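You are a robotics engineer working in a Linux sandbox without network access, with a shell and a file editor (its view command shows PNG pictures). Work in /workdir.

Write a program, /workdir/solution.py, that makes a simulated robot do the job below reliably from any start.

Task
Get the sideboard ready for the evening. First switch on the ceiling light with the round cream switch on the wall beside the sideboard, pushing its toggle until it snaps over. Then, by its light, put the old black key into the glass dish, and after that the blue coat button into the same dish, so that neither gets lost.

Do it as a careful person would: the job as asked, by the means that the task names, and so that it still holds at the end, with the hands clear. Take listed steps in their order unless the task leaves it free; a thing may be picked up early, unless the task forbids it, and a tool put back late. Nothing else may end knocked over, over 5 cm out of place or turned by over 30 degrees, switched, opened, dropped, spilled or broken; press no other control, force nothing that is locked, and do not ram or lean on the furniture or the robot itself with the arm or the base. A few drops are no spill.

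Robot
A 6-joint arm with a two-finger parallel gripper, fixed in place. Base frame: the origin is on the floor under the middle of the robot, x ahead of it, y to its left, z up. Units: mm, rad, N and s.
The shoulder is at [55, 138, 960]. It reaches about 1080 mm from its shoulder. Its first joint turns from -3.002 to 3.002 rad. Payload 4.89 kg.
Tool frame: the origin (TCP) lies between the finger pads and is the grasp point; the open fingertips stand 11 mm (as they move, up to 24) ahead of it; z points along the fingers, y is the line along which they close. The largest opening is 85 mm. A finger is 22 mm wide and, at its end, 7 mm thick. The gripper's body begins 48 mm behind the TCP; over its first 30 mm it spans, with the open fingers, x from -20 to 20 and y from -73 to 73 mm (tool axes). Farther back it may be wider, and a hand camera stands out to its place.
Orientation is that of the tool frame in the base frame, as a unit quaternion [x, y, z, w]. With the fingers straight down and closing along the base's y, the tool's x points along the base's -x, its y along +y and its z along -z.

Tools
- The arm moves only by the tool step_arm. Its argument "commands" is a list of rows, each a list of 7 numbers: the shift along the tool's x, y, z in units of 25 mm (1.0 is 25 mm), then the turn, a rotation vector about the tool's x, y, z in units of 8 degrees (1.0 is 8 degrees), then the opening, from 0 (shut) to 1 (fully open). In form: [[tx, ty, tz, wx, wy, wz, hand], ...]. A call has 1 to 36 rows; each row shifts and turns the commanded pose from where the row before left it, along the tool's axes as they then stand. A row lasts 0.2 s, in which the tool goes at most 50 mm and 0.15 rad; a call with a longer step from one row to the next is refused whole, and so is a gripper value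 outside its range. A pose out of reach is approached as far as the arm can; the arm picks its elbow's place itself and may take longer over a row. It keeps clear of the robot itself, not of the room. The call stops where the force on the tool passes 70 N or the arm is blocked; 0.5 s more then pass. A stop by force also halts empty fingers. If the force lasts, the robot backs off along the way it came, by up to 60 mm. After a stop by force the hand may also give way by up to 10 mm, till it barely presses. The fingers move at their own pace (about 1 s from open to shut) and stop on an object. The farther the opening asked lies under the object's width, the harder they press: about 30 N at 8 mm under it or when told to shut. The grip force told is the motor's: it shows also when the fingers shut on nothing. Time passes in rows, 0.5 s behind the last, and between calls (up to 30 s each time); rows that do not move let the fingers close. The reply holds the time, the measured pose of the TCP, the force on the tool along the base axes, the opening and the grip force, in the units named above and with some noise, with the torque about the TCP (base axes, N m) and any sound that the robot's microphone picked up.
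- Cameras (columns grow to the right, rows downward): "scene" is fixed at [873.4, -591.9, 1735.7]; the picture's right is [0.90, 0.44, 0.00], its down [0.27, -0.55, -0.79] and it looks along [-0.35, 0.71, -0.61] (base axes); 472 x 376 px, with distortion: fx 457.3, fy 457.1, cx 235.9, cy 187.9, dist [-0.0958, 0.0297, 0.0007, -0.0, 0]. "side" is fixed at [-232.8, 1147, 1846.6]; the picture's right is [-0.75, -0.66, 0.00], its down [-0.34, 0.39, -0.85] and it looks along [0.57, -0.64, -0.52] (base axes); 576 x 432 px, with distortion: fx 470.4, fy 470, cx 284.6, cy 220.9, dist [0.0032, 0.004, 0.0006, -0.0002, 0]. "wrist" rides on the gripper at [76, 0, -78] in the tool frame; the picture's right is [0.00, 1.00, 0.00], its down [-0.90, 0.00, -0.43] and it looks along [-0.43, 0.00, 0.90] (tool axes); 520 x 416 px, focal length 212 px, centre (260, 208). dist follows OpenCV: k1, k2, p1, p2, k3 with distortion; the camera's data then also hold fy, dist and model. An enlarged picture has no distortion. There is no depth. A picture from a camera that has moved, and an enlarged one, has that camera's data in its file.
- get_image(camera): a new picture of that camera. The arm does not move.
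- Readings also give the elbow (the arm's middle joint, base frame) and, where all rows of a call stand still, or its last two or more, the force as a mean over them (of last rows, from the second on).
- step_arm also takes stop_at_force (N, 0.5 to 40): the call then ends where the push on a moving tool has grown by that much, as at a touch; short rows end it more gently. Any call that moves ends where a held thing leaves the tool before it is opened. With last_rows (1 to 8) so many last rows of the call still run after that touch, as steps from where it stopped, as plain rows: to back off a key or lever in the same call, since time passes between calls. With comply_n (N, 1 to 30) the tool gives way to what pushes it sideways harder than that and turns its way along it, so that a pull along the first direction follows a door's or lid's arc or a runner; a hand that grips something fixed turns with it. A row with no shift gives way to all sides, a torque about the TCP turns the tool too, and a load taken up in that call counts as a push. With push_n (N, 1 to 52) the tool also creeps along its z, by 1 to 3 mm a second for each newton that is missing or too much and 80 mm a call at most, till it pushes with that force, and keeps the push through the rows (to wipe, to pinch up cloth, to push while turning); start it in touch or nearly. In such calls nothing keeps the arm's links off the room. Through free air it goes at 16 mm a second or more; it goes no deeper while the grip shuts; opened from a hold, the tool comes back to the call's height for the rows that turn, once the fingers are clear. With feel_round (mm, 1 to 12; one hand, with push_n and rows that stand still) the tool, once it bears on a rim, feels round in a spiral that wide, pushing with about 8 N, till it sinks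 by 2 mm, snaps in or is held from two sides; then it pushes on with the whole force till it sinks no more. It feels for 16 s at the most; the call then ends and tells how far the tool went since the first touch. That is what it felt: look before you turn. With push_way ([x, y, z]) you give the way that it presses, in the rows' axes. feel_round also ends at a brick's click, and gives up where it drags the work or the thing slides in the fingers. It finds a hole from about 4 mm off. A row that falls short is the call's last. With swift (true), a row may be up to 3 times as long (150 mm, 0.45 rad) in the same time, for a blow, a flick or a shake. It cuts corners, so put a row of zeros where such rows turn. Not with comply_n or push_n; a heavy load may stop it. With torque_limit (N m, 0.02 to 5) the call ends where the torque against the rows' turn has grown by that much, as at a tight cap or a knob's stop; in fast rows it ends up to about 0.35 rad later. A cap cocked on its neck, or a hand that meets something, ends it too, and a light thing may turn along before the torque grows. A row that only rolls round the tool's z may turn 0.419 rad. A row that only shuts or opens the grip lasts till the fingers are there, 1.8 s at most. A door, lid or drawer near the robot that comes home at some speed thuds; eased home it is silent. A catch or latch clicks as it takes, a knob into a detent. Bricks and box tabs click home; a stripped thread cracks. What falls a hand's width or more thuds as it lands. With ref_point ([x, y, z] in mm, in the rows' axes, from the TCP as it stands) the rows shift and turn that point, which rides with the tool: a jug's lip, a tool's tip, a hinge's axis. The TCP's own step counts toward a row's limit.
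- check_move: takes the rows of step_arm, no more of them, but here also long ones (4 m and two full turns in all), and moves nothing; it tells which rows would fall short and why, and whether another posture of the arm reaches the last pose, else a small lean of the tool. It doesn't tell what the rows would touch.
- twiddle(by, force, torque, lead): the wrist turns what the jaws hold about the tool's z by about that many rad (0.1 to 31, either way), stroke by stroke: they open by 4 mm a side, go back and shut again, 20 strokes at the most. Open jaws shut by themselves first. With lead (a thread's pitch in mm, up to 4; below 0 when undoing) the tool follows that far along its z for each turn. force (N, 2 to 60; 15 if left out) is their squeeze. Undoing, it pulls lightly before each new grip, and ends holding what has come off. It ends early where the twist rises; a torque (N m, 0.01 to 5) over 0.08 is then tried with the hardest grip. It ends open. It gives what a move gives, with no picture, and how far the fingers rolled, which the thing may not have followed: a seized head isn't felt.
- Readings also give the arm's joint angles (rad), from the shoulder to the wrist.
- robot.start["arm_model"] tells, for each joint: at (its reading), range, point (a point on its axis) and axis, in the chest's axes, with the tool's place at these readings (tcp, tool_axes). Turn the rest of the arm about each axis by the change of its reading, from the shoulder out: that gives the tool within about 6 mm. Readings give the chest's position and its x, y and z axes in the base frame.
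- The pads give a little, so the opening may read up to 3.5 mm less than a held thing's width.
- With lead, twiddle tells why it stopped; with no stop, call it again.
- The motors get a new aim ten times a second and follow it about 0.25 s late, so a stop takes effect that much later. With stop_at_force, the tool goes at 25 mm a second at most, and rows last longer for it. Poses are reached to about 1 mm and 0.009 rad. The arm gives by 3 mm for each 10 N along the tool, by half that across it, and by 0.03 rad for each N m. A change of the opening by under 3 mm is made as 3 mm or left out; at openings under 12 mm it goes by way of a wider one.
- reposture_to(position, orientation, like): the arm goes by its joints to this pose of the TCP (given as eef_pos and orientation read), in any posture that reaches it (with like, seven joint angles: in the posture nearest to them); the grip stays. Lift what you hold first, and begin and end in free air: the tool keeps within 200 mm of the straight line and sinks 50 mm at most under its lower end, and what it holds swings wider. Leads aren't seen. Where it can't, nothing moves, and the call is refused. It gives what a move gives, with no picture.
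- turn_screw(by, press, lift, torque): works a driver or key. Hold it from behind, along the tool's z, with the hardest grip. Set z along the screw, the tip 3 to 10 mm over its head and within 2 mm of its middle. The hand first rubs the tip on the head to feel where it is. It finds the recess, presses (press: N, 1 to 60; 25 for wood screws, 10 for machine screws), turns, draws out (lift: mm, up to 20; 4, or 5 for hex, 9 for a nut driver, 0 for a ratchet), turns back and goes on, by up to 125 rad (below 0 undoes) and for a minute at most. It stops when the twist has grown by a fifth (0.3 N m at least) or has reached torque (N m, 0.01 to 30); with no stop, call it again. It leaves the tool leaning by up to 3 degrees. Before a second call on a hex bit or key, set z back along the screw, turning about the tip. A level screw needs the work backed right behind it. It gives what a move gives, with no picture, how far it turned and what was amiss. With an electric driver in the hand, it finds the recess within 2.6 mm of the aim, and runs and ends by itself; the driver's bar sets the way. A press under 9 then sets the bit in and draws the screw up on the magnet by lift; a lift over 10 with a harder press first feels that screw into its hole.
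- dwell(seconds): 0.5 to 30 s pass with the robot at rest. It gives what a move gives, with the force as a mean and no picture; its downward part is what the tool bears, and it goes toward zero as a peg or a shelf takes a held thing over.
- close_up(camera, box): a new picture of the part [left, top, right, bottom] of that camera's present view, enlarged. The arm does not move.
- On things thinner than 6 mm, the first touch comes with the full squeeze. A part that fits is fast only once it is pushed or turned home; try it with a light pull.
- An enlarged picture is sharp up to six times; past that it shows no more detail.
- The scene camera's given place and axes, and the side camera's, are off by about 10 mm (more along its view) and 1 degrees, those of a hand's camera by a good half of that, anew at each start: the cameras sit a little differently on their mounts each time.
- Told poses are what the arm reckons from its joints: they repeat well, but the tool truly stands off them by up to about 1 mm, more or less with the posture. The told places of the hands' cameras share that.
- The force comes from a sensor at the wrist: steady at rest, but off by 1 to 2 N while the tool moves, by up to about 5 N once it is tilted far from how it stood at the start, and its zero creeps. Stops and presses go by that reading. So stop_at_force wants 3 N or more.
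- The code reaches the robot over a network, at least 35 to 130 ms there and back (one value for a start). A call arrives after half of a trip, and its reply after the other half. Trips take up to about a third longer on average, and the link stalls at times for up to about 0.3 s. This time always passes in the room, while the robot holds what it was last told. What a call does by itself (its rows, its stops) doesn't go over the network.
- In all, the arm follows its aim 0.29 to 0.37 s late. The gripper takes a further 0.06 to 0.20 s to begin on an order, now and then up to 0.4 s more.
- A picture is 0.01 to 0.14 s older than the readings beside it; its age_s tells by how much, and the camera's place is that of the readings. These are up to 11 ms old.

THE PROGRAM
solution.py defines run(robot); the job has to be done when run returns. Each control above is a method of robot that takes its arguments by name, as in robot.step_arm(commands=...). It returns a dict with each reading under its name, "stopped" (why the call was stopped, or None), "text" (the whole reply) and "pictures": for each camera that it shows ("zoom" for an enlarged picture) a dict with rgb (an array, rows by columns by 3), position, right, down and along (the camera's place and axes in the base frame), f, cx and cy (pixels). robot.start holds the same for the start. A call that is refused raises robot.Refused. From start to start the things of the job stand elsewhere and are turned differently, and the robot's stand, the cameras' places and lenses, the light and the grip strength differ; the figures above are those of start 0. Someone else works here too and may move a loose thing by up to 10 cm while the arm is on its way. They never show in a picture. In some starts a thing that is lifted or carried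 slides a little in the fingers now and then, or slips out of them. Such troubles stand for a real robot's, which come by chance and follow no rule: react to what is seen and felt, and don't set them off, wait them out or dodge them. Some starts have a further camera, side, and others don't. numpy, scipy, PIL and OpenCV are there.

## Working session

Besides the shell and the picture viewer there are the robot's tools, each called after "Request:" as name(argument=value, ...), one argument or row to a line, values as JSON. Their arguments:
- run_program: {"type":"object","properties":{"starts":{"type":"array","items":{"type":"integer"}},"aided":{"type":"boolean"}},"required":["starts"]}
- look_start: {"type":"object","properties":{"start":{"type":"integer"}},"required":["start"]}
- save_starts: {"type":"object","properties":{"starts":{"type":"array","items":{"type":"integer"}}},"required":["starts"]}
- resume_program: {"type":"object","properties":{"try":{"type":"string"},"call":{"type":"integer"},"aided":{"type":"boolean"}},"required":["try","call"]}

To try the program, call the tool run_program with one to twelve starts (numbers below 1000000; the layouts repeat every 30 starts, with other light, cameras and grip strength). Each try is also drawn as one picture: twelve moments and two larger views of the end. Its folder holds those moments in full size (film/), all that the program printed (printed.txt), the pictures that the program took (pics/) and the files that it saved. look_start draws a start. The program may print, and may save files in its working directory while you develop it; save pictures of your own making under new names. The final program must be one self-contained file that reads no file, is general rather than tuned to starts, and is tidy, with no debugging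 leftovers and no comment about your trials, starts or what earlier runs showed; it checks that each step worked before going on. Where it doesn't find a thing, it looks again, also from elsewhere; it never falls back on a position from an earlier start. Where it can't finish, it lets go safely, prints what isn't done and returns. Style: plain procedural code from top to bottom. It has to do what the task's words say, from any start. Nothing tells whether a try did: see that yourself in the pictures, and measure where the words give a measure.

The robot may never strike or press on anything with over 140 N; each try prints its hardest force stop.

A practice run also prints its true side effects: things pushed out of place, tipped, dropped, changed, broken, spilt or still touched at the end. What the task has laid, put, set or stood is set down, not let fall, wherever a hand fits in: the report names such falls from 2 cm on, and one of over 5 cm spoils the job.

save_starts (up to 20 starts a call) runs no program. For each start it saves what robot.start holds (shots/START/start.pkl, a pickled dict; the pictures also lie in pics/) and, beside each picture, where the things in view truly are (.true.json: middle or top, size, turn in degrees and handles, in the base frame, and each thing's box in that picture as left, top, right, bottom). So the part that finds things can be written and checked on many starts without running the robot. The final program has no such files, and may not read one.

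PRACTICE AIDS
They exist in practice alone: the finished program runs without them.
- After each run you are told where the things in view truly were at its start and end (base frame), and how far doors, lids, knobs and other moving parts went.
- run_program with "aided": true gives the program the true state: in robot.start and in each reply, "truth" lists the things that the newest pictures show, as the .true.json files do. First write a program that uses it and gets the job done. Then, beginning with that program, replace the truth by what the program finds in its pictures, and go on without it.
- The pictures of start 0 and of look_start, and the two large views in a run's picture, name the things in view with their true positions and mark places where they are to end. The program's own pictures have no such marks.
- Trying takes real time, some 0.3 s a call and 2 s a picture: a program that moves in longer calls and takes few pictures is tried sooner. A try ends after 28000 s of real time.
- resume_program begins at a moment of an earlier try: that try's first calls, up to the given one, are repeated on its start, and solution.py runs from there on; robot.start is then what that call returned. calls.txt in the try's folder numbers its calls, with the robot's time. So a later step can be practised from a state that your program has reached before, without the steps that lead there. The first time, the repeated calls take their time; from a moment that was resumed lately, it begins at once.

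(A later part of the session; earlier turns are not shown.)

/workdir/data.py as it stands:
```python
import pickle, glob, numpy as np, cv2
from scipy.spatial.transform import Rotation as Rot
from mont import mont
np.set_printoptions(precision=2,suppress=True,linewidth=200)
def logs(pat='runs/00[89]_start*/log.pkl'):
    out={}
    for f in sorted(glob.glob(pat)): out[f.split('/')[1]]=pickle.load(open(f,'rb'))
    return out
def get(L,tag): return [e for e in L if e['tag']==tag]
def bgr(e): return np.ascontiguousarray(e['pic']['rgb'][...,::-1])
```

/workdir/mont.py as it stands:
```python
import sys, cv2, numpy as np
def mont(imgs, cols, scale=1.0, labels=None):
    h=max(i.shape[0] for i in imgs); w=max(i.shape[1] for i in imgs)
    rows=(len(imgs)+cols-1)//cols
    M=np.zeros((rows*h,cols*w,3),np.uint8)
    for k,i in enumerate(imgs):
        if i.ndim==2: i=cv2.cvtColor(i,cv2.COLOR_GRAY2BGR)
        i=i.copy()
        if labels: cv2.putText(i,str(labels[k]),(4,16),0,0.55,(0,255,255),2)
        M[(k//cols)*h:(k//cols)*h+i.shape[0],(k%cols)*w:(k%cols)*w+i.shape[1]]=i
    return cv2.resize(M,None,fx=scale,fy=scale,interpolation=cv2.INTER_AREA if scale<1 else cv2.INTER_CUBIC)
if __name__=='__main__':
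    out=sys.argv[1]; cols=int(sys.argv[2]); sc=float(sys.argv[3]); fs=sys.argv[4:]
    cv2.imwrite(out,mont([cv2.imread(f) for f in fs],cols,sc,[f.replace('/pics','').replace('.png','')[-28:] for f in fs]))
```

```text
 106.2 [582.7 186.8 881.7] err [ 0.7 -0.2 -0.3] 0.004  F [-0.7, -0.4, 0.5] w 43.7 0.1 
touch 107.9 [581.3 187.1 872. ] err [-0.7  0.1  8. ] 0.003 stopped in row 6: the force on the tool changed by as much as was asked; the commanded pos F [-0.5, -1.4, 0.7] w 44.0 0.0 
close 109.0 [582.1 187.2 873.8] err [0.8 0.1 1.8] 0.003  F [-0.9, -1.3, 5.7] w 27.4 37.8 
lift 110.5 [581.2 186.3 924.7] err [-0.1 -0.8 -2.3] 0.006  F [-0.1, -0.8, -0.5] w 27.4 37.8 
     coat button [581.0, 186.0, 903.0] yaw -98.0 tilt 0 [901.0, 906.0] in tool [ 0.4  0.2 21.7]
carry 112.7 [561.3 349.2 927.1] err [0.3 0.6 0.1] 0.006  F [0.2, -1.2, -0.2] w 27.4 38.0 
     coat button [561.0, 349.0, 906.0] yaw -96.0 tilt 0 [903.0, 908.0] in tool [ 0.1  0.4 21.1]
lower 116.9 [561.  349.  887.6] err [ 0.   0.4 18.6] 0.006 stopped in row 12: the force on the tool changed by as much as was asked; the commanded po F [-0.1, -1.4, 1.3] w 27.4 37.9 
     coat button [561.0, 349.0, 866.0] yaw -96.0 tilt 0 [864.0, 869.0] in tool [-0.1  0.1 21.6]
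open 118.4 [561.2 348.9 888. ] err [ 0.2 -0.1  0.4] 0.006  F [0.8, -0.8, 1.8] w 38.1 0.1 
     coat button [562.0, 343.0, 857.0] yaw -97.0 tilt 0 [855.0, 860.0] in tool [ 6.1  0.  31. ]
up 119.5 [561.  348.8 977.4] err [ 0.  -0.2 -0.2] 0.006  F [-0.2, -0.5, -0.7] w 38.1 0.0 
 123.7 [570.7 294.7 960.4] err [-0.2  0.1  0.4] 0.005  F [-0.4, 0.1, 0.9] w 85.1 0.0 
 126.4 [519.2 368.9 960.6] err [-0.9  0.   0.6] 0.004  F [0.2, -1.3, 0.1] w 85.1 0.0

start 10: the program ran to its end; ended at 109 s after 95 calls; force stops 0; side effects: none; picture: runs/011_start10/film.png
truly, at the start (base frame, mm): kitchen light switch middle [834.0, -150.0, 1257.0], turned to 0.0 degrees (shut 0.0, open 48.0); old key middle [509.0, 757.0, 854.0], turned -57.0 degrees; glass dish middle [570.0, 423.0, 870.0], turned -90.0 degrees; coat button middle [538.0, 177.0, 852.0], turned 1.0 degrees; Graines drawer middle [770.0, 205.0, 1341.0], slid to 0.0 (shut 0.0, open 107.0)
truly, at the end (base frame, mm): kitchen light switch middle [834.0, -150.0, 1243.0], turned to 48.0 degrees (shut 0.0, open 48.0); old key middle [569.0, 424.0, 877.0], turned -81.0 degrees; glass dish middle [569.0, 424.0, 870.0], turned -91.0 degrees; coat button middle [543.0, 418.0, 857.0], turned -75.0 degrees; book middle [605.0, 583.0, 858.0], turned -20.0 degrees; enamel jug middle [650.0, 800.0, 920.0], turned -180.0 degrees
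truly, parts that move: kitchen light switch turns from 0 (shut) to 48 (open) degrees: 0 at the start, 0 to 48 on the way, 48 at the end; Graines drawer slides from 0 (shut) to 107 (open) mm: 0 at the start, 0 to 0 on the way, 0 at the end; Bouchons drawer slides from 0 (shut) to 107 (open) mm: 0 at the start, 0 to 0 on the way, 0 at the end; Timbres drawer slides from 0 (shut) to 107 (open) mm: 0 at the start, 0 to 0 on the way, 0 at the end; Boutons drawer slides from 0 (shut) to 107 (open) mm: 0 at the start, 0 to 0 on the way, 0 at the end
on the tool changed by as much as was asked; the commanded po F [-0.2, -0.7, 0.7] w 32.0 41.0 
     old key [571.0, 423.0, 877.0] yaw -80.0 tilt 0 [872.0, 881.0] in tool [-0.6 -0.1 18.8]
open 66.1 [570.1 422.2 895.9] err [-0.9 -0.2  0.1] 0.004  F [0.0, 0.0, 0.0] w 41.8 0.1 
up 67.2 [571.9 422.6 986.4] err [0.9 0.2 0.6] 0.008  F [-0.3, 0.0, -0.5] w 41.8 0.0 
 71.1 [583.2 376.5 959.6] err [-0.1  0.9 -0.4] 0.003  F [-0.2, 0.7, -0.4] w 85.3 0.0 
 73.8 [526.  444.1 960.2] err [ 0.1 -0.8  0.2] 0.002  F [0.1, 0.1, 0.0] w 85.3 0.1 
 77.7 [534.9 128.  960.7] err [0.  0.1 0.7] 0.005  F [-0.2, 0.7, -0.1] w 85.3 0.1 
 80.4 [503.7 212.5 960.6] err [0.1 0.2 0.6] 0.005  F [0.0, -0.5, -0.2] w 85.3 0.1 
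 84.0 [537.7 176.9 961.4] err [-0.3 -0.1 -0.6] 0.006  F [0.0, 0.3, -0.3] w 44.3 0.2 
 85.6 [538.2 177.1 912.9] err [0.2 0.1 0.9] 0.007  F [0.3, 0.4, 0.2] w 44.3 0.1 
 87.7 [538.1 177.2 881.5] err [ 0.1  0.2 -0.5] 0.008  F [0.3, 0.0, 0.7] w 44.3 0.0 
touch 89.4 [537.8 177.2 871.8] err [-0.2  0.2  7.8] 0.003 stopped in row 5: the force on the tool changed by as much as was asked; the commanded pos F [-0.3, 0.2, 0.6] w 44.3 0.1 
close 90.5 [538.3 176.8 873.9] err [ 0.5 -0.4  2.1] 0.002  F [0.0, 0.1, 5.2] w 26.6 40.6 
lift 92.0 [537.8 177.3 924.7] err [ 0.   0.1 -2.1] 0.01  F [-0.4, 0.5, -0.4] w 26.6 40.6 
     coat button [538.0, 177.0, 903.0] yaw 2.0 tilt 0 [901.0, 906.0] in tool [ 0.3 -0.4 21.7]
carry 94.8 [539.1 418.1 926.9] err [ 0.6  0.7 -0.1] 0.006  F [-0.1, -0.1, -0.4] w 26.6 40.9 
     coat button [539.0, 418.0, 906.0] yaw -71.0 tilt 0 [903.0, 908.0] in tool [ 0.2 -0.1 20.9]
lower 99.0 [538.5 417.7 886.6] err [ 0.   0.3 17.6] 0.006 stopped in row 12: the force on the tool changed by as much as was asked; the commanded po F [0.7, 0.8, 0.1] w 26.6 40.7 
     old key [570.0, 423.0, 876.0] yaw -80.0 tilt 1 [872.0, 881.0] in tool [-31.9  -0.2  10.8]
     coat button [539.0, 418.0, 865.0] yaw -71.0 tilt 0 [863.0, 868.0] in tool [-0.4  0.2 21.6]
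open 100.5 [539.  418.  887.2] err [0.5 0.3 0.6] 0.005  F [1.1, 0.4, 1.0] w 36.4 0.0 
     old key [569.0, 424.0, 876.0] yaw -81.0 tilt 2 [871.0, 882.0] in tool [-30.6   0.8  11.1]
     coat button [543.0, 418.0, 857.0] yaw -75.0 tilt 0 [855.0, 860.0] in tool [-4.1 -0.6 30.2]
up 101.7 [538.  417.  976.5] err [-0.5 -0.7 -0.1] 0.004  F [-0.2, 0.2, -0.8] w 36.4 0.0 
 104.8 [557.8 370.8 959.8] err [ 0.5 -0.1 -0.2] 0.011  F [-0.5, 0.2, -0.3] w 85.3 0.0 
 107.7 [497.9 438.4 959.7] err [-0.5 -0.5 -0.3] 0.003  F [0.3, -0.2, -0.3] w 85.3 0.1

start 12: the program ran to its end; ended at 102 s after 95 calls; force stops 0; side effects: none; picture: runs/011_start12/film.png
truly, at the start (base frame, mm): kitchen light switch middle [834.0, -150.0, 1257.0], turned to 0.0 degrees (shut 0.0, open 48.0); old key middle [423.0, 709.0, 854.0], turned 42.0 degrees; glass dish middle [580.0, 347.0, 870.0], turned 88.0 degrees; coat button middle [592.0, 235.0, 852.0], turned 1.0 degrees
truly, at the end (base frame, mm): kitchen light switch middle [834.0, -150.0, 1243.0], turned to 48.0 degrees (shut 0.0, open 48.0); old key middle [578.0, 345.0, 877.0], turned 16.0 degrees; glass dish middle [578.0, 345.0, 870.0], turned 85.0 degrees; coat button middle [587.0, 319.0, 857.0], turned 13.0 degrees; book middle [670.0, 530.0, 858.0], turned -20.0 degrees; right sideboard drawer middle [579.0, 282.0, 721.0], slid to 0.0 (shut 0.0, open 274.0); left sideboard drawer middle [579.0, 658.0, 721.0], slid to 0.0 (shut 0.0, open 274.0); Bouchons drawer middle [770.0, 355.0, 1341.0], slid to 0.0 (shut 0.0, open 107.0)
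truly, parts that move: kitchen light switch turns from 0 (shut) to 48 (open) degrees: 0 at the start, 0 to 48 on the way, 48 at the end; Graines drawer slides from 0 (shut) to 107 (open) mm: 0 at the start, 0 to 0 on the way, 0 at the end; Bouchons drawer slides from 0 (shut) to 107 (open) mm: 0 at the start, 0 to 0 on the way, 0 at the end; right sideboard drawer slides from 0 (shut) to 274 (open) mm: 0 at the start, 0 to 0 on the way, 0 at the end; Timbres drawer slides from 0 (shut) to 107 (open) mm: 0 at the start, 0 to 0 on the way, 0 at the end; Boutons drawer slides from 0 (shut) to 107 (open) mm: 0 at the start, 0 to 0 on the way, 0 at the end; left sideboard drawer slides from 0 (shut) to 274 (open) mm: 0 at the start, 0 to 0 on the way, 0 at the end
ey [579.0, 347.0, 877.0] yaw 19.0 tilt 0 [872.0, 882.0] in tool [ 1.7  0.3 19. ]
open 61.5 [580.  347.8 896. ] err [-0.7  0.5  0. ] 0.008  F [-0.5, 0.5, 0.3] w 42.0 0.1 
up 62.8 [580.6 347.2 985.7] err [-0.1 -0.1 -0.3] 0.005  F [0.0, 0.3, -0.4] w 42.0 0.1 
 65.4 [587.2 298.5 959.6] err [-0.2  0.  -0.4] 0.006  F [-0.2, 0.6, 0.0] w 85.3 0.1 
 68.0 [538.1 373.3 960.5] err [0.7 0.  0.5] 0.005  F [-0.3, 0.2, -0.4] w 85.3 0.1 
 71.2 [591.2 186.2 959. ] err [-0.7  0.4 -1. ] 0.002  F [-0.6, 0.3, -0.3] w 85.3 0.0 
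 73.8 [555.7 267.4 960.7] err [ 0.2 -0.7  0.7] 0.002  F [-0.1, 0.0, 0.0] w 85.3 0.0 
 77.6 [592.3 234.7 961.3] err [ 0.3 -0.3 -0.7] 0.007  F [-0.4, 0.1, -0.2] w 44.1 0.1 
 79.1 [591.2 235.1 912.4] err [-0.8  0.1  0.4] 0.005  F [-0.2, -0.3, 0.1] w 44.1 0.1 
 81.1 [592.5 235.6 881.5] err [ 0.5  0.6 -0.5] 0.003  F [-0.2, 0.5, 0.3] w 44.1 0.1 
touch 82.8 [591.8 235.  872.2] err [-0.2  0.   8.2] 0.005 stopped in row 6: the force on the tool changed by as much as was asked; the commanded pos F [-0.4, 0.2, 1.3] w 44.1 0.0 
close 83.9 [592.2 235.3 874.1] err [0.4 0.3 1.9] 0.004  F [-1.6, 0.0, 5.4] w 27.3 37.1 
lift 85.4 [592.1 234.4 925.8] err [ 0.3 -0.6 -1.4] 0.011  F [-0.1, -0.2, -0.4] w 27.3 36.6 
     coat button [591.0, 234.0, 904.0] yaw 1.0 tilt 1 [901.0, 907.0] in tool [ 0.4  1.  21.8]
carry 86.9 [589.5 316.7 925.9] err [ 0.1 -0.  -1.1] 0.004  F [-0.4, 0.0, 0.2] w 27.3 37.0 
     coat button [589.0, 316.0, 904.0] yaw 13.0 tilt 0 [902.0, 907.0] in tool [ 0.4  0.7 21.9]
lower 91.1 [590.1 317.1 886.8] err [ 0.7  0.4 17.8] 0.005 stopped in row 13: the force on the tool changed by as much as was asked; the commanded po F [-0.5, 0.9, 0.1] w 27.3 37.1 
     old key [579.0, 347.0, 877.0] yaw 19.0 tilt 2 [871.0, 882.0] in tool [-31.9   0.9   9.7]
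     coat button [589.0, 317.0, 865.0] yaw 13.0 tilt 0 [863.0, 868.0] in tool [-0.3  1.1 21.8]
open 92.6 [589.6 316.7 887.2] err [-0.5 -0.4  0.4] 0.004  F [-0.6, 0.0, -0.2] w 37.6 0.1 
     old key [578.0, 345.0, 877.0] yaw 16.0 tilt 2 [871.0, 882.0] in tool [-30.6   1.7  10.1]
     glass dish [578.0, 345.0, 870.0] yaw 85.0 tilt 0 [850.0, 891.0] in tool [-30.6   1.7  17.1]
     coat button [587.0, 319.0, 857.0] yaw 13.0 tilt 0 [855.0, 860.0] in tool [-3.1  1.7 30.2]
up 93.7 [589.9 317.  976.9] err [-0.2 -0.1  0.1] 0.004  F [-0.4, 0.4, -0.3] w 37.6 0.1 
 97.9 [592.9 270.4 960.1] err [-0.3  0.3  0.1] 0.007  F [-0.3, 0.0, 0.1] w 85.3 0.1 
 100.5 [546.6 346.4 960. ] err [ 0.  -0.7  0. ] 0.006  F [-0.5, -0.1, -0.2] w 85.3 0.1

start 13: the program ran to its end; ended at 107 s after 95 calls; force stops 0; side effects: none; picture: runs/011_start13/film.png
truly, at the start (base frame, mm): kitchen light switch middle [834.0, -200.0, 1257.0], turned to 0.0 degrees (shut 0.0, open 48.0); old key middle [496.0, 704.0, 854.0], turned 143.0 degrees; glass dish middle [573.0, 279.0, 870.0], turned 74.0 degrees; coat button middle [595.0, 156.0, 852.0], turned 86.0 degrees; Graines drawer middle [770.0, 155.0, 1341.0], slid to 0.0 (shut 0.0, open 107.0); clay pot middle [790.0, 180.0, 1457.0], turned -90.0 degrees
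truly, at the end (base frame, mm): kitchen light switch middle [834.0, -200.0, 1243.0], turned to 48.0 degrees (shut 0.0, open 48.0); old key middle [573.0, 277.0, 877.0], turned 122.0 degrees; glass dish middle [573.0, 278.0, 870.0], turned 76.0 degrees; coat button middle [550.0, 265.0, 857.0], turned 15.0 degrees; book middle [645.0, 480.0, 858.0], turned -20.0 degrees; right sideboard drawer middle [579.0, 232.0, 721.0], slid to 0.0 (shut 0.0, open 274.0); left sideboard drawer middle [578.0, 608.0, 721.0], slid to 0.0 (shut 0.0, open 274.0)
truly, parts that move: kitchen light switch turns from 0 (shut) to 48 (open) degrees: 0 at the start, 0 to 48 on the way, 48 at the end; Graines drawer slides from 0 (shut) to 107 (open) mm: 0 at the start, 0 to 0 on the way, 0 at the end; Bouchons drawer slides from 0 (shut) to 107 (open) mm: 0 at the start, 0 to 0 on the way, 0 at the end; right sideboard drawer slides from 0 (shut) to 274 (open) mm: 0 at the start, 0 to 0 on the way, 0 at the end; Timbres drawer slides from 0 (shut) to 107 (open) mm: 0 at the start, 0 to 0 on the way, 0 at the end; Boutons drawer slides from 0 (shut) to 107 (open) mm: 0 at the start, 0 to 0 on the way, 0 at the end; left sideboard drawer slides from 0 (shut) to 274 (open) mm: 0 at the start, 0 to 0 on the way, 0 at the end
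 [ 0.2 -0.3 19.3]
lower 62.2 [572.8 279.  896.3] err [-0.2  0.  27.9] 0.004 stopped in row 10: the force on the tool changed by as much as was asked; the commanded po F [0.5, 0.0, 0.8] w 32.0 22.6 
     old key [573.0, 279.0, 877.0] yaw 120.0 tilt 0 [872.0, 882.0] in tool [ 0.1 -0.2 19.3]
open 63.7 [572.8 279.1 896.3] err [0.  0.1 0. ] 0.009  F [0.4, 0.1, -0.1] w 42.0 0.1 
up 65.0 [573.3 278.6 986.4] err [ 0.5 -0.4  0.1] 0.004  F [0.1, -0.1, 0.1] w 42.0 0.0 
 69.7 [577.4 229.8 959.8] err [ 0.5 -0.1 -0.2] 0.005  F [0.2, 0.4, -0.3] w 85.2 0.1 
 72.5 [533.7 308.9 959.6] err [-0.2 -0.1 -0.4] 0.004  F [0.3, 0.1, 0.4] w 85.2 0.0 
 75.7 [588.3 107.3 960.6] err [-0.1  0.1  0.6] 0.006  F [0.2, 0.6, 0.0] w 85.2 0.0 
 78.3 [563.9 193.8 960.4] err [0.7 0.2 0.4] 0.007  F [0.2, -0.3, 0.3] w 85.2 0.1 
 82.3 [594.6 156.  962.5] err [-0.4  0.   0.5] 0.002  F [0.2, 0.7, 0.3] w 44.0 0.1 
 83.8 [595.  155.6 911.9] err [ 0.  -0.4 -0.1] 0.004  F [0.1, 0.0, 0.0] w 44.0 0.0 
 85.9 [595.  155.9 882.2] err [ 0.  -0.1  0.2] 0.006  F [0.2, 0.5, 0.5] w 44.0 0.0 
touch 87.7 [595.2 155.9 872.5] err [ 0.2 -0.1  8.5] 0.003 stopped in row 6: the force on the tool changed by as much as was asked; the commanded pos F [0.5, 0.4, 0.9] w 43.6 0.0 
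close 89.5 [595.1 156.  874.3] err [-0.1  0.1  1.8] 0.003  F [-0.9, 0.1, 4.9] w 27.6 23.2 
lift 91.0 [595.  156.7 925.7] err [-0.2  0.8 -1.8] 0.01  F [0.0, 0.6, -0.2] w 27.6 22.7 
     coat button [595.0, 157.0, 904.0] yaw 86.0 tilt 1 [901.0, 907.0] in tool [-0.4 -0.2 21.7]
carry 93.6 [545.2 262.2 926.9] err [-0.1 -0.8 -0.1] 0.005  F [0.7, -0.1, -0.3] w 27.6 22.7 
     coat button [546.0, 262.0, 905.0] yaw 17.0 tilt 0 [903.0, 908.0] in tool [-0.5 -0.6 21.9]
lower 97.7 [545.5 262.8 887.9] err [ 0.2 -0.2 18.9] 0.005 stopped in row 12: the force on the tool changed by as much as was asked; the commanded po F [0.3, 1.4, 0.3] w 27.6 23.0 
     coat button [546.0, 263.0, 866.0] yaw 16.0 tilt 0 [864.0, 869.0] in tool [-0.5 -0.1 21.9]
open 99.2 [545.5 262.8 888.2] err [0.  0.  0.3] 0.005  F [0.4, 1.0, 0.5] w 37.2 0.1 
     old key [573.0, 277.0, 877.0] yaw 122.0 tilt 0 [872.0, 881.0] in tool [-30.9  -1.6  11.3]
     coat button [550.0, 265.0, 857.0] yaw 15.0 tilt 0 [855.0, 860.0] in tool [-4.9 -0.4 31.2]
up 100.3 [545.3 262.8 977.8] err [-0.2  0.  -0.1] 0.004  F [0.2, 0.1, -0.5] w 37.2 0.0 
 102.9 [553.7 215.5 960.1] err [-0.1 -0.4  0.1] 0.01  F [0.3, 0.8, -0.1] w 85.2 0.1 
 105.8 [511.4 295.  960. ] err [ 0.4 -0.1  0. ] 0.008  F [0.3, 0.0, -0.1] w 85.2 0.0

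start 15: the program ran to its end; ended at 118 s after 106 calls; force stops 0; side effects: none; picture: runs/011_start15/film.png
truly, at the start (base frame, mm): kitchen light switch middle [834.0, -150.0, 1257.0], turned to 0.0 degrees (shut 0.0, open 48.0); old key middle [496.0, 793.0, 854.0], turned -158.0 degrees; glass dish middle [570.0, 419.0, 870.0], turned -90.0 degrees; coat button middle [632.0, 223.0, 852.0], turned 167.0 degrees
truly, at the end (base frame, mm): kitchen light switch middle [834.0, -150.0, 1243.0], turned to 48.0 degrees (shut 0.0, open 48.0); old key middle [569.0, 418.0, 877.0], turned 169.0 degrees; glass dish middle [569.0, 417.0, 870.0], turned -94.0 degrees; coat button middle [565.0, 392.0, 857.0], turned 133.0 degrees; book middle [605.0, 579.0, 858.0], turned -20.0 degrees; enamel jug middle [650.0, 800.0, 920.0], turned -180.0 degrees
truly, parts that move: kitchen light switch turns from 0 (shut) to 48 (open) degrees: 0 at the start, 0 to 48 on the way, 48 at the end; Graines drawer slides from 0 (shut) to 107 (open) mm: 0 at the start, 0 to 0 on the way, 0 at the end; Bouchons drawer slides from 0 (shut) to 107 (open) mm: 0 at the start, 0 to 0 on the way, 0 at the end; Timbres drawer slides from 0 (shut) to 107 (open) mm: 0 at the start, 0 to 0 on the way, 0 at the end; Boutons drawer slides from 0 (shut) to 107 (open) mm: 0 at the start, 0 to 0 on the way, 0 at the end
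w 32.3 38.9 
     old key [571.0, 420.0, 878.0] yaw 171.0 tilt 4 [872.0, 884.0] in tool [ 1.3  0.8 23.8]
open 75.8 [565.7 420.  901.3] err [0. 0. 0.] 0.002  F [0.0, 0.1, 0.7] w 42.8 0.0 
     old key [571.0, 420.0, 877.0] yaw 172.0 tilt 2 [872.0, 882.0] in tool [ 1.6  0.8 24.8]
up 77.0 [565.7 419.  992. ] err [ 0.  -1.   0.7] 0.004  F [0.4, 0.4, 0.5] w 42.8 0.1 
 80.6 [584.  372.5 960.3] err [-0.1 -0.   0.3] 0.004  F [0.3, 0.3, 0.5] w 85.3 0.1 
 83.2 [527.4 442.4 958.9] err [ 0.4  0.3 -1.1] 0.005  F [0.1, -0.3, 0.3] w 85.3 0.1 
 86.9 [629.6 173.7 960.8] err [-0.1 -0.1  0.8] 0.007  F [0.1, 0.6, 0.5] w 85.3 0.2 
 89.6 [597.9 257.8 959.8] err [ 0.9  0.1 -0.2] 0.005  F [0.1, -0.3, 0.3] w 85.3 0.0 
 93.6 [631.8 223.2 961.9] err [-0.2  0.2 -0.1] 0.007  F [-0.3, 0.4, 0.7] w 43.5 0.1 
 95.2 [632.1 223.  912.1] err [0.1 0.  0.1] 0.007  F [0.2, 0.2, 0.9] w 43.5 0.0 
 97.2 [632.5 223.  882.2] err [0.5 0.  0.2] 0.003  F [0.2, 0.1, 0.6] w 43.5 0.0 
touch 99.0 [631.7 223.3 872.7] err [-0.3  0.3  8.7] 0.003 stopped in row 6: the force on the tool changed by as much as was asked; the commanded pos F [0.3, -0.2, 1.3] w 43.5 0.3 
close 100.1 [631.8 223.  874.5] err [ 0.1 -0.3  1.8] 0.004  F [-0.4, 0.7, 4.9] w 27.2 38.6 
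lift 101.7 [631.8 222.8 925.8] err [ 0.1 -0.5 -1.9] 0.008  F [0.1, 0.2, 0.5] w 27.2 39.6 
     coat button [631.0, 223.0, 904.0] yaw 167.0 tilt 0 [901.0, 906.0] in tool [-0.4  0.6 21.8]
carry 104.0 [566.4 389.2 926.2] err [-0.1  0.9 -0.8] 0.003  F [0.5, -0.2, 0.7] w 27.2 38.9 
     coat button [565.0, 389.0, 904.0] yaw 142.0 tilt 0 [902.0, 907.0] in tool [ 0.4  1.3 22.2]
lower 108.3 [567.1 389.5 885.4] err [ 0.6  1.2 16.4] 0.008 stopped in row 13: the force on the tool changed by as much as was asked; the commanded po F [0.6, 1.5, 1.5] w 27.2 38.7 
     coat button [566.0, 389.0, 863.0] yaw 141.0 tilt 0 [861.0, 866.0] in tool [ 0.6  1.2 22.4]
open 109.9 [566.4 388.5 885.8] err [-0.7 -1.   0.4] 0.004  F [0.4, 0.3, 0.5] w 37.7 0.0 
     old key [569.0, 418.0, 877.0] yaw 169.0 tilt 0 [872.0, 882.0] in tool [-29.6   1.4   8.8]
     glass dish [569.0, 417.0, 870.0] yaw -94.0 tilt 0 [850.0, 891.0] in tool [-28.6   1.3  15.8]
     coat button [565.0, 392.0, 857.0] yaw 133.0 tilt 0 [855.0, 860.0] in tool [-3.3  1.8 28.8]
up 111.0 [567.1 389.7 975.8] err [0.  0.2 0.4] 0.004  F [0.1, 0.2, 0.3] w 37.7 0.1 
 114.5 [577.1 344.2 960.1] err [0.3 0.  0.1] 0.005  F [0.2, 0.8, 0.7] w 85.3 0.0 
 117.3 [521.8 415.4 960.2] err [0.2 0.1 0.2] 0.006  F [0.1, -0.3, 0.4] w 85.3 0.1

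start 17: the program ran to its end; ended at 118 s after 106 calls; force stops 0; side effects: none; picture: runs/011_start17/film.png
truly, at the start (base frame, mm): kitchen light switch middle [834.0, -150.0, 1257.0], turned to 0.0 degrees (shut 0.0, open 48.0); old key middle [419.0, 718.0, 854.0], turned -96.0 degrees; glass dish middle [560.0, 311.0, 870.0], turned 76.0 degrees; coat button middle [573.0, 187.0, 852.0], turned 90.0 degrees; Graines drawer middle [770.0, 205.0, 1341.0], slid to 0.0 (shut 0.0, open 107.0); clay pot middle [790.0, 230.0, 1457.0], turned -90.0 degrees
truly, at the end (base frame, mm): kitchen light switch middle [834.0, -150.0, 1243.0], turned to 48.0 degrees (shut 0.0, open 48.0); old key middle [561.0, 311.0, 876.0], turned -117.0 degrees; glass dish middle [561.0, 311.0, 870.0], turned 76.0 degrees; coat button middle [585.0, 299.0, 857.0], turned 148.0 degrees; book middle [653.0, 530.0, 858.0], turned -20.0 degrees; Bouchons drawer middle [770.0, 355.0, 1341.0], slid to 0.0 (shut 0.0, open 107.0)
truly, parts that move: kitchen light switch turns from 0 (shut) to 48 (open) degrees: 0 at the start, 0 to 48 on the way, 48 at the end; Graines drawer slides from 0 (shut) to 107 (open) mm: 0 at the start, 0 to 0 on the way, 0 at the end; Bouchons drawer slides from 0 (shut) to 107 (open) mm: 0 at the start, 0 to 0 on the way, 0 at the end; Timbres drawer slides from 0 (shut) to 107 (open) mm: 0 at the start, 0 to 0 on the way, 0 at the end; Boutons drawer slides from 0 (shut) to 107 (open) mm: 0 at the start, 0 to 0 on the way, 0 at the end; left sideboard drawer slides from 0 (shut) to 274 (open) mm: 0 at the start, 0 to 0 on the way, 0 at the end
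 old key [560.0, 311.0, 904.0] yaw -118.0 tilt 0 [900.0, 909.0] in tool [ 0.5  0.4 19.6]
lower 72.2 [560.4 310.4 895.6] err [ 0.4 -0.6 27.2] 0.004 stopped in row 9: the force on the tool changed by as much as was asked; the commanded pos F [0.9, 0.5, 0.3] w 32.0 38.0 
     old key [560.0, 311.0, 876.0] yaw -118.0 tilt 0 [872.0, 881.0] in tool [-0.4  0.6 19.6]
open 73.7 [560.4 310.4 895.6] err [0. 0. 0.] 0.004  F [0.1, -0.3, 0.1] w 41.6 0.0 
up 74.8 [560.1 310.2 985.4] err [-0.3 -0.2 -0.2] 0.006  F [0.1, -0.6, 0.1] w 41.6 0.0 
 77.9 [566.7 262.4 959.8] err [-0.1  0.2 -0.2] 0.005  F [0.0, -0.1, -0.1] w 85.1 0.1 
 80.5 [519.9 338.7 960.1] err [0.7 0.1 0.1] 0.005  F [0.2, -0.4, -0.3] w 85.1 0.2 
 83.9 [567.8 137.2 959.7] err [-1.8 -0.7 -0.3] 0.01  F [-0.4, 0.1, -0.2] w 85.1 0.0 
 86.6 [538.9 223.  959.9] err [ 0.1  0.6 -0.1] 0.008  F [-0.1, -0.5, -0.2] w 85.1 0.0 
 90.4 [572.9 187.5 961.8] err [-0.1  0.5 -0.2] 0.008  F [-0.1, -0.2, -0.1] w 44.2 0.0 
 92.0 [572.9 186.3 912.5] err [-0.1 -0.7  0.5] 0.003  F [-0.2, -0.7, -0.2] w 44.2 0.1 
 94.0 [573.1 187.1 882.4] err [0.1 0.1 0.4] 0.003  F [-0.5, -0.2, 0.1] w 44.2 0.0 
touch 95.8 [573.  187.2 872.3] err [0.  0.2 8.3] 0.001 stopped in row 6: the force on the tool changed by as much as was asked; the commanded pos F [0.3, -0.3, 0.7] w 44.2 0.0 
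close 97.6 [572.9 187.1 874. ] err [-0.1 -0.1  1.7] 0.003  F [-1.3, -0.9, 5.0] w 27.2 37.7 
lift 99.1 [572.9 187.1 925.2] err [-0.1 -0.1 -2.1] 0.003  F [-0.1, -0.4, -0.4] w 27.2 37.7 
     coat button [573.0, 187.0, 903.0] yaw 90.0 tilt 0 [901.0, 906.0] in tool [ 0.  -0.1 22.2]
carry 101.2 [588.3 295.7 927.2] err [ 0.  -0.3  0.2] 0.007  F [0.0, -0.6, -0.2] w 27.2 38.1 
     coat button [588.0, 296.0, 906.0] yaw 146.0 tilt 1 [903.0, 908.0] in tool [-0.3 -0.1 21.2]
lower 105.4 [588.7 296.5 886.7] err [ 0.4  0.5 17.7] 0.006 stopped in row 13: the force on the tool changed by as much as was asked; the commanded po F [-0.3, 0.2, 0.5] w 27.2 37.5 
     coat button [589.0, 297.0, 865.0] yaw 146.0 tilt 0 [863.0, 868.0] in tool [ 0.1 -0.6 21.7]
open 107.0 [588.3 296.3 887. ] err [-0.4 -0.2  0.3] 0.009  F [-1.6, 0.2, 1.2] w 37.1 0.1 
     coat button [585.0, 299.0, 857.0] yaw 148.0 tilt 0 [855.0, 860.0] in tool [-4.3 -1.  30. ]
up 108.1 [588.3 296.3 976.5] err [-0.4 -0.2 -0.2] 0.01  F [-0.6, -0.4, -0.3] w 37.8 0.1 
 113.5 [589.8 249.9 960.5] err [-0.1 -0.1  0.5] 0.004  F [-0.2, -0.1, -0.3] w 85.1 0.1 
 116.4 [545.7 328.6 960.4] err [0.3 0.4 0.4] 0.006  F [-0.1, -0.5, 0.0] w 85.1 0.0

start 19: the program ran to its end; ended at 116 s after 106 calls; force stops 0; side effects: none; picture: runs/011_start19/film.png
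truly, at the start (base frame, mm): kitchen light switch middle [834.0, -150.0, 1257.0], turned to 0.0 degrees (shut 0.0, open 48.0); old key middle [436.0, 727.0, 854.0], turned 70.0 degrees; glass dish middle [634.0, 345.0, 870.0], turned -68.0 degrees; coat button middle [588.0, 189.0, 852.0], turned -22.0 degrees
truly, at the end (base frame, mm): kitchen light switch middle [834.0, -150.0, 1243.0], turned to 48.0 degrees (shut 0.0, open 48.0); old key middle [635.0, 345.0, 877.0], turned 52.0 degrees; glass dish middle [635.0, 345.0, 870.0], turned -67.0 degrees; coat button middle [656.0, 329.0, 857.0], turned 46.0 degrees; book middle [605.0, 559.0, 858.0], turned -20.0 degrees; right sideboard drawer middle [579.0, 282.0, 721.0], slid to 0.0 (shut 0.0, open 274.0); left sideboard drawer middle [579.0, 658.0, 721.0], slid to 0.0 (shut 0.0, open 274.0); Bouchons drawer middle [770.0, 355.0, 1341.0], slid to 0.0 (shut 0.0, open 107.0); Timbres drawer middle [770.0, 505.0, 1341.0], slid to 0.0 (shut 0.0, open 107.0); Graines drawer middle [770.0, 205.0, 1341.0], slid to 0.0 (shut 0.0, open 107.0); enamel jug middle [650.0, 800.0, 920.0], turned 180.0 degrees
truly, parts that move: kitchen light switch turns from 0 (shut) to 48 (open) degrees: 0 at the start, 0 to 48 on the way, 48 at the end; Graines drawer slides from 0 (shut) to 107 (open) mm: 0 at the start, 0 to 0 on the way, 0 at the end; Bouchons drawer slides from 0 (shut) to 107 (open) mm: 0 at the start, 0 to 0 on the way, 0 at the end; right sideboard drawer slides from 0 (shut) to 274 (open) mm: 0 at the start, 0 to 0 on the way, 0 at the end; Timbres drawer slides from 0 (shut) to 107 (open) mm: 0 at the start, 0 to 0 on the way, 0 at the end; Boutons drawer slides from 0 (shut) to 107 (open) mm: 0 at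 the start, 0 to 0 on the way, 0 at the end; left sideboard drawer slides from 0 (shut) to 274 (open) mm: 0 at the start, 0 to 0 on the way, 0 at the end
]
lower 72.2 [634.9 344.9 895.9] err [ 0.9 -0.1 27.5] 0.004 stopped in row 10: the force on the tool changed by as much as was asked; the commanded po F [0.5, 0.3, 1.6] w 32.0 31.4 
     old key [634.0, 345.0, 877.0] yaw 51.0 tilt 0 [872.0, 881.0] in tool [ 0.5  0.7 18.9]
open 73.8 [634.9 344.8 895.9] err [ 0.  -0.1  0. ] 0.004  F [0.1, -0.1, -0.1] w 41.9 0.1 
up 75.1 [634.5 345.2 986.2] err [-0.4  0.3  0.3] 0.005  F [-0.4, 0.5, -0.8] w 41.9 0.1 
 77.9 [640.1 296.1 960. ] err [ 0.1 -0.   0. ] 0.005  F [-0.2, 0.8, -0.3] w 85.1 0.1 
 80.8 [593.3 373.  960. ] err [-0.4 -0.3  0. ] 0.003  F [-0.1, 0.3, -0.2] w 85.1 0.2 
 84.2 [585.4 140.2 960.3] err [1.1 0.3 0.3] 0.007  F [0.1, 0.7, -0.4] w 85.1 0.0 
 86.9 [554.1 224.7 960.5] err [0.1 0.1 0.5] 0.005  F [-0.1, -0.3, -0.2] w 85.1 0.0 
 90.2 [588.4 189.2 961.3] err [ 0.4  0.2 -0.7] 0.006  F [-0.6, 0.7, -0.1] w 44.0 0.2 
 91.7 [587.5 188.9 912.2] err [-0.5 -0.1  0.2] 0.01  F [0.1, 0.2, 0.5] w 44.0 0.1 
 93.8 [588.5 188.9 882.2] err [ 0.5 -0.1  0.2] 0.004  F [-0.3, 0.4, 0.1] w 44.0 0.1 
touch 95.6 [588.  189.  872.4] err [0.  0.  8.4] 0.004 stopped in row 6: the force on the tool changed by as much as was asked; the commanded pos F [0.0, 0.5, 0.6] w 44.0 0.1 
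close 96.7 [587.8 189.1 874.3] err [-0.2  0.1  1.9] 0.003  F [-1.7, 0.9, 4.5] w 27.2 32.0 
lift 98.2 [588.3 189.1 925.2] err [ 0.3  0.1 -2.2] 0.003  F [0.2, 0.4, -0.6] w 27.2 31.5 
     coat button [588.0, 189.0, 903.0] yaw -22.0 tilt 0 [901.0, 906.0] in tool [ 0.1  0.3 22.2]
carry 100.8 [659.  324.3 926.9] err [ 0.1 -0.6 -0.1] 0.003  F [-0.1, 0.0, -0.4] w 27.2 32.0 
     coat button [659.0, 325.0, 905.0] yaw 45.0 tilt 0 [902.0, 908.0] in tool [-0.5 -0.6 21.9]
lower 105.0 [659.  325.2 886.5] err [ 0.1  0.3 17.5] 0.004 stopped in row 13: the force on the tool changed by as much as was asked; the commanded po F [0.1, 0.7, 0.5] w 27.2 32.2 
     old key [634.0, 345.0, 877.0] yaw 51.0 tilt 2 [871.0, 882.0] in tool [-31.9   0.2   9.5]
     coat button [659.0, 326.0, 865.0] yaw 45.0 tilt 0 [862.0, 867.0] in tool [-0.5 -0.7 21.5]
open 106.5 [658.7 325.3 887. ] err [-0.3  0.1  0.5] 0.011  F [-1.3, 1.7, 1.2] w 37.6 0.1 
     coat button [656.0, 329.0, 857.0] yaw 46.0 tilt 0 [855.0, 860.0] in tool [-4.2 -1.  30. ]
up 107.6 [659.1 324.9 975.9] err [ 0.1 -0.3 -0.6] 0.009  F [-0.1, 0.2, -0.5] w 37.6 0.1 
 112.7 [659.8 280.1 960.2] err [-0.4  0.2  0.2] 0.006  F [-0.4, 0.4, 0.0] w 85.1 0.1 
 115.3 [617.4 358.3 961. ] err [ 0.7 -0.4  1. ] 0.006  F [0.4, 0.5, -0.4] w 85.1 0.1

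start 20: the program ran to its end; ended at 127 s after 106 calls; force stops 0; side effects: none; picture: runs/011_start20/film.png
truly, at the start (base frame, mm): kitchen light switch middle [834.0, -200.0, 1257.0], turned to 0.0 degrees (shut 0.0, open 48.0); old key middle [414.0, 628.0, 854.0], turned -83.0 degrees; glass dish middle [591.0, 263.0, 870.0], turned -119.0 degrees; coat button middle [632.0, 124.0, 852.0], turned -53.0 degrees
truly, at the end (base frame, mm): kitchen light switch middle [834.0, -200.0, 1243.0], turned to 48.0 degrees (shut 0.0, open 48.0); old key middle [591.0, 262.0, 876.0], turned -107.0 degrees; glass dish middle [591.0, 263.0, 870.0], turned -120.0 degrees; coat button middle [617.0, 255.0, 857.0], turned -3.0 degrees; book middle [634.0, 480.0, 858.0], turned -20.0 degrees; Bouchons drawer middle [770.0, 305.0, 1341.0], slid to 0.0 (shut 0.0, open 107.0); Graines drawer middle [770.0, 155.0, 1341.0], slid to 0.0 (shut 0.0, open 107.0)
truly, parts that move: kitchen light switch turns from 0 (shut) to 48 (open) degrees: 0 at the start, 0 to 48 on the way, 48 at the end; Graines drawer slides from 0 (shut) to 107 (open) mm: 0 at the start, 0 to 0 on the way, 0 at the end; Bouchons drawer slides from 0 (shut) to 107 (open) mm: 0 at the start, 0 to 0 on the way, 0 at the end; Timbres drawer slides from 0 (shut) to 107 (open) mm: 0 at the start, 0 to 0 on the way, 0 at the end; Boutons drawer slides from 0 (shut) to 107 (open) mm: 0 at the start, 0 to 0 on the way, 0 at the end; left sideboard drawer slides from 0 (shut) to 274 (open) mm: 0 at the start, 0 to 0 on the way, 0 at the end
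-0.1, 0.4] w 42.0 0.1 
 71.6 [591.8 213.6 960.3] err [-0.3 -0.2  0.3] 0.004  F [0.2, 0.4, 0.6] w 84.8 0.1 
 74.5 [551.6 294.7 959.7] err [-0.5  0.3 -0.3] 0.003  F [0.4, -0.3, 0.3] w 84.8 0.1 
 78.1 [622.7  75.4 959.8] err [ 0.7 -0.4 -0.2] 0.006  F [-0.2, 0.7, 0.4] w 84.8 0.1 
 81.2 [602.9 163.8 959.7] err [-0.   0.1 -0.3] 0.005  F [0.2, -0.6, 0.2] w 84.8 0.1 
 85.5 [632.3 123.8 962.5] err [ 0.3 -0.2  0.5] 0.003  F [0.3, -0.2, 0.3] w 44.0 0.0 
 87.1 [631.4 123.8 912.1] err [-0.6 -0.2  0.1] 0.003  F [0.3, -0.1, 0.6] w 44.0 0.1 
     coat button [670.0, 44.0, 852.0] yaw -56.0 tilt 0 [850.0, 855.0] in tool [-87.3  14.4  60.3]
 90.2 [632.1 123.9 961.9] err [ 0.1 -0.1 -0.1] 0.006  F [0.5, -0.1, 0.4] w 85.2 0.0 
 93.4 [653.7  -2.1 961. ] err [0.4 0.2 1. ] 0.007  F [0.2, 0.3, 0.5] w 85.2 0.1 
 96.3 [646.4  88.1 959.9] err [-0.4  0.7 -0.1] 0.004  F [0.4, -0.6, 0.1] w 85.2 0.0 
 100.3 [669.9  43.9 961.7] err [-0.1 -0.1 -0.3] 0.008  F [-0.1, 0.0, 0.2] w 44.4 0.1 
 101.9 [669.4  43.6 911.8] err [-0.6 -0.4 -0.2] 0.006  F [0.5, 0.3, 0.7] w 44.4 0.0 
 104.2 [670.6  43.5 882.3] err [ 0.6 -0.5  0.3] 0.006  F [0.5, -0.5, 0.5] w 44.4 0.0 
touch 106.1 [670.8  44.3 871.4] err [0.8 0.3 7.4] 0.005 stopped in row 7: the force on the tool changed by as much as was asked; the commanded pos F [0.7, -0.3, 1.4] w 44.4 0.0 
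close 108.0 [669.8  44.3 873.6] err [-1.   0.   2.2] 0.002  F [-0.5, -0.1, 5.6] w 27.2 34.7 
lift 109.6 [670.5  44.3 924.6] err [-0.3  0.  -1.8] 0.003  F [0.6, -0.3, 0.1] w 28.1 34.4 
     coat button [671.0, 44.0, 903.0] yaw -56.0 tilt 0 [901.0, 906.0] in tool [-0.5  0.3 21.6]
carry 112.2 [621.5 254.6 926.2] err [ 0.7  0.4 -0.8] 0.004  F [0.5, 0.0, 0.6] w 27.2 34.8 
     coat button [622.0, 255.0, 905.0] yaw -2.0 tilt 0 [902.0, 908.0] in tool [-0.4  0.4 21.2]
lower 116.7 [621.5 253.6 886.8] err [ 0.7 -0.6 17.8] 0.006 stopped in row 13: the force on the tool changed by as much as was asked; the commanded po F [0.2, 0.1, 1.2] w 27.2 35.0 
     coat button [622.0, 254.0, 866.0] yaw -2.0 tilt 0 [863.0, 868.0] in tool [-0.3  0.6 20.8]
open 118.3 [621.2 253.8 887.5] err [-0.3  0.2  0.7] 0.004  F [-0.8, 0.8, 3.1] w 37.6 0.1 
     coat button [617.0, 255.0, 857.0] yaw -3.0 tilt 0 [855.0, 860.0] in tool [ 4.4 -0.1 30.5]
up 119.5 [622.1 253.6 976.3] err [ 0.6  0.  -0.5] 0.006  F [0.0, 0.0, 0.2] w 37.6 0.1 
 123.1 [617.5 205.7 959.6] err [-0.  -0.1 -0.4] 0.003  F [0.4, 0.3, 0.5] w 85.2 0.0 
 126.0 [579.7 288.  960.4] err [-0.4  0.4  0.4] 0.003  F [0.3, -0.4, 0.0] w 85.2 0.0
```

```bash
cd /workdir && ls runs/011_start2 && python3 - <<'E'
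from data import *
D=logs('runs/011_start*/log.pkl')
ims=[];lab=[]
for k,L in list(D.items())[:5]:
    for t in ['w0','w0z','w2z','w4z','tips','w5z']:
        ims.append(bgr(get(L,t)[0])); lab.append(k[4:]+' '+t)
cv2.imwrite('v/a.png',mont(ims,6,0.6,lab))
ims=[];lab=[]
for k,L in list(D.items())[:5]:
    for t in ['s0','s1','s2','old key A','old key B']:
        ims.append(bgr(get(L,t)[0])); lab.append(k[4:]+' '+t)
cv2.imwrite('v/b.png',mont(ims,5,0.7,lab))
E
```

```text
calls.txt
film
film.png
log.pkl
pics
printed.txt
solution.py
```

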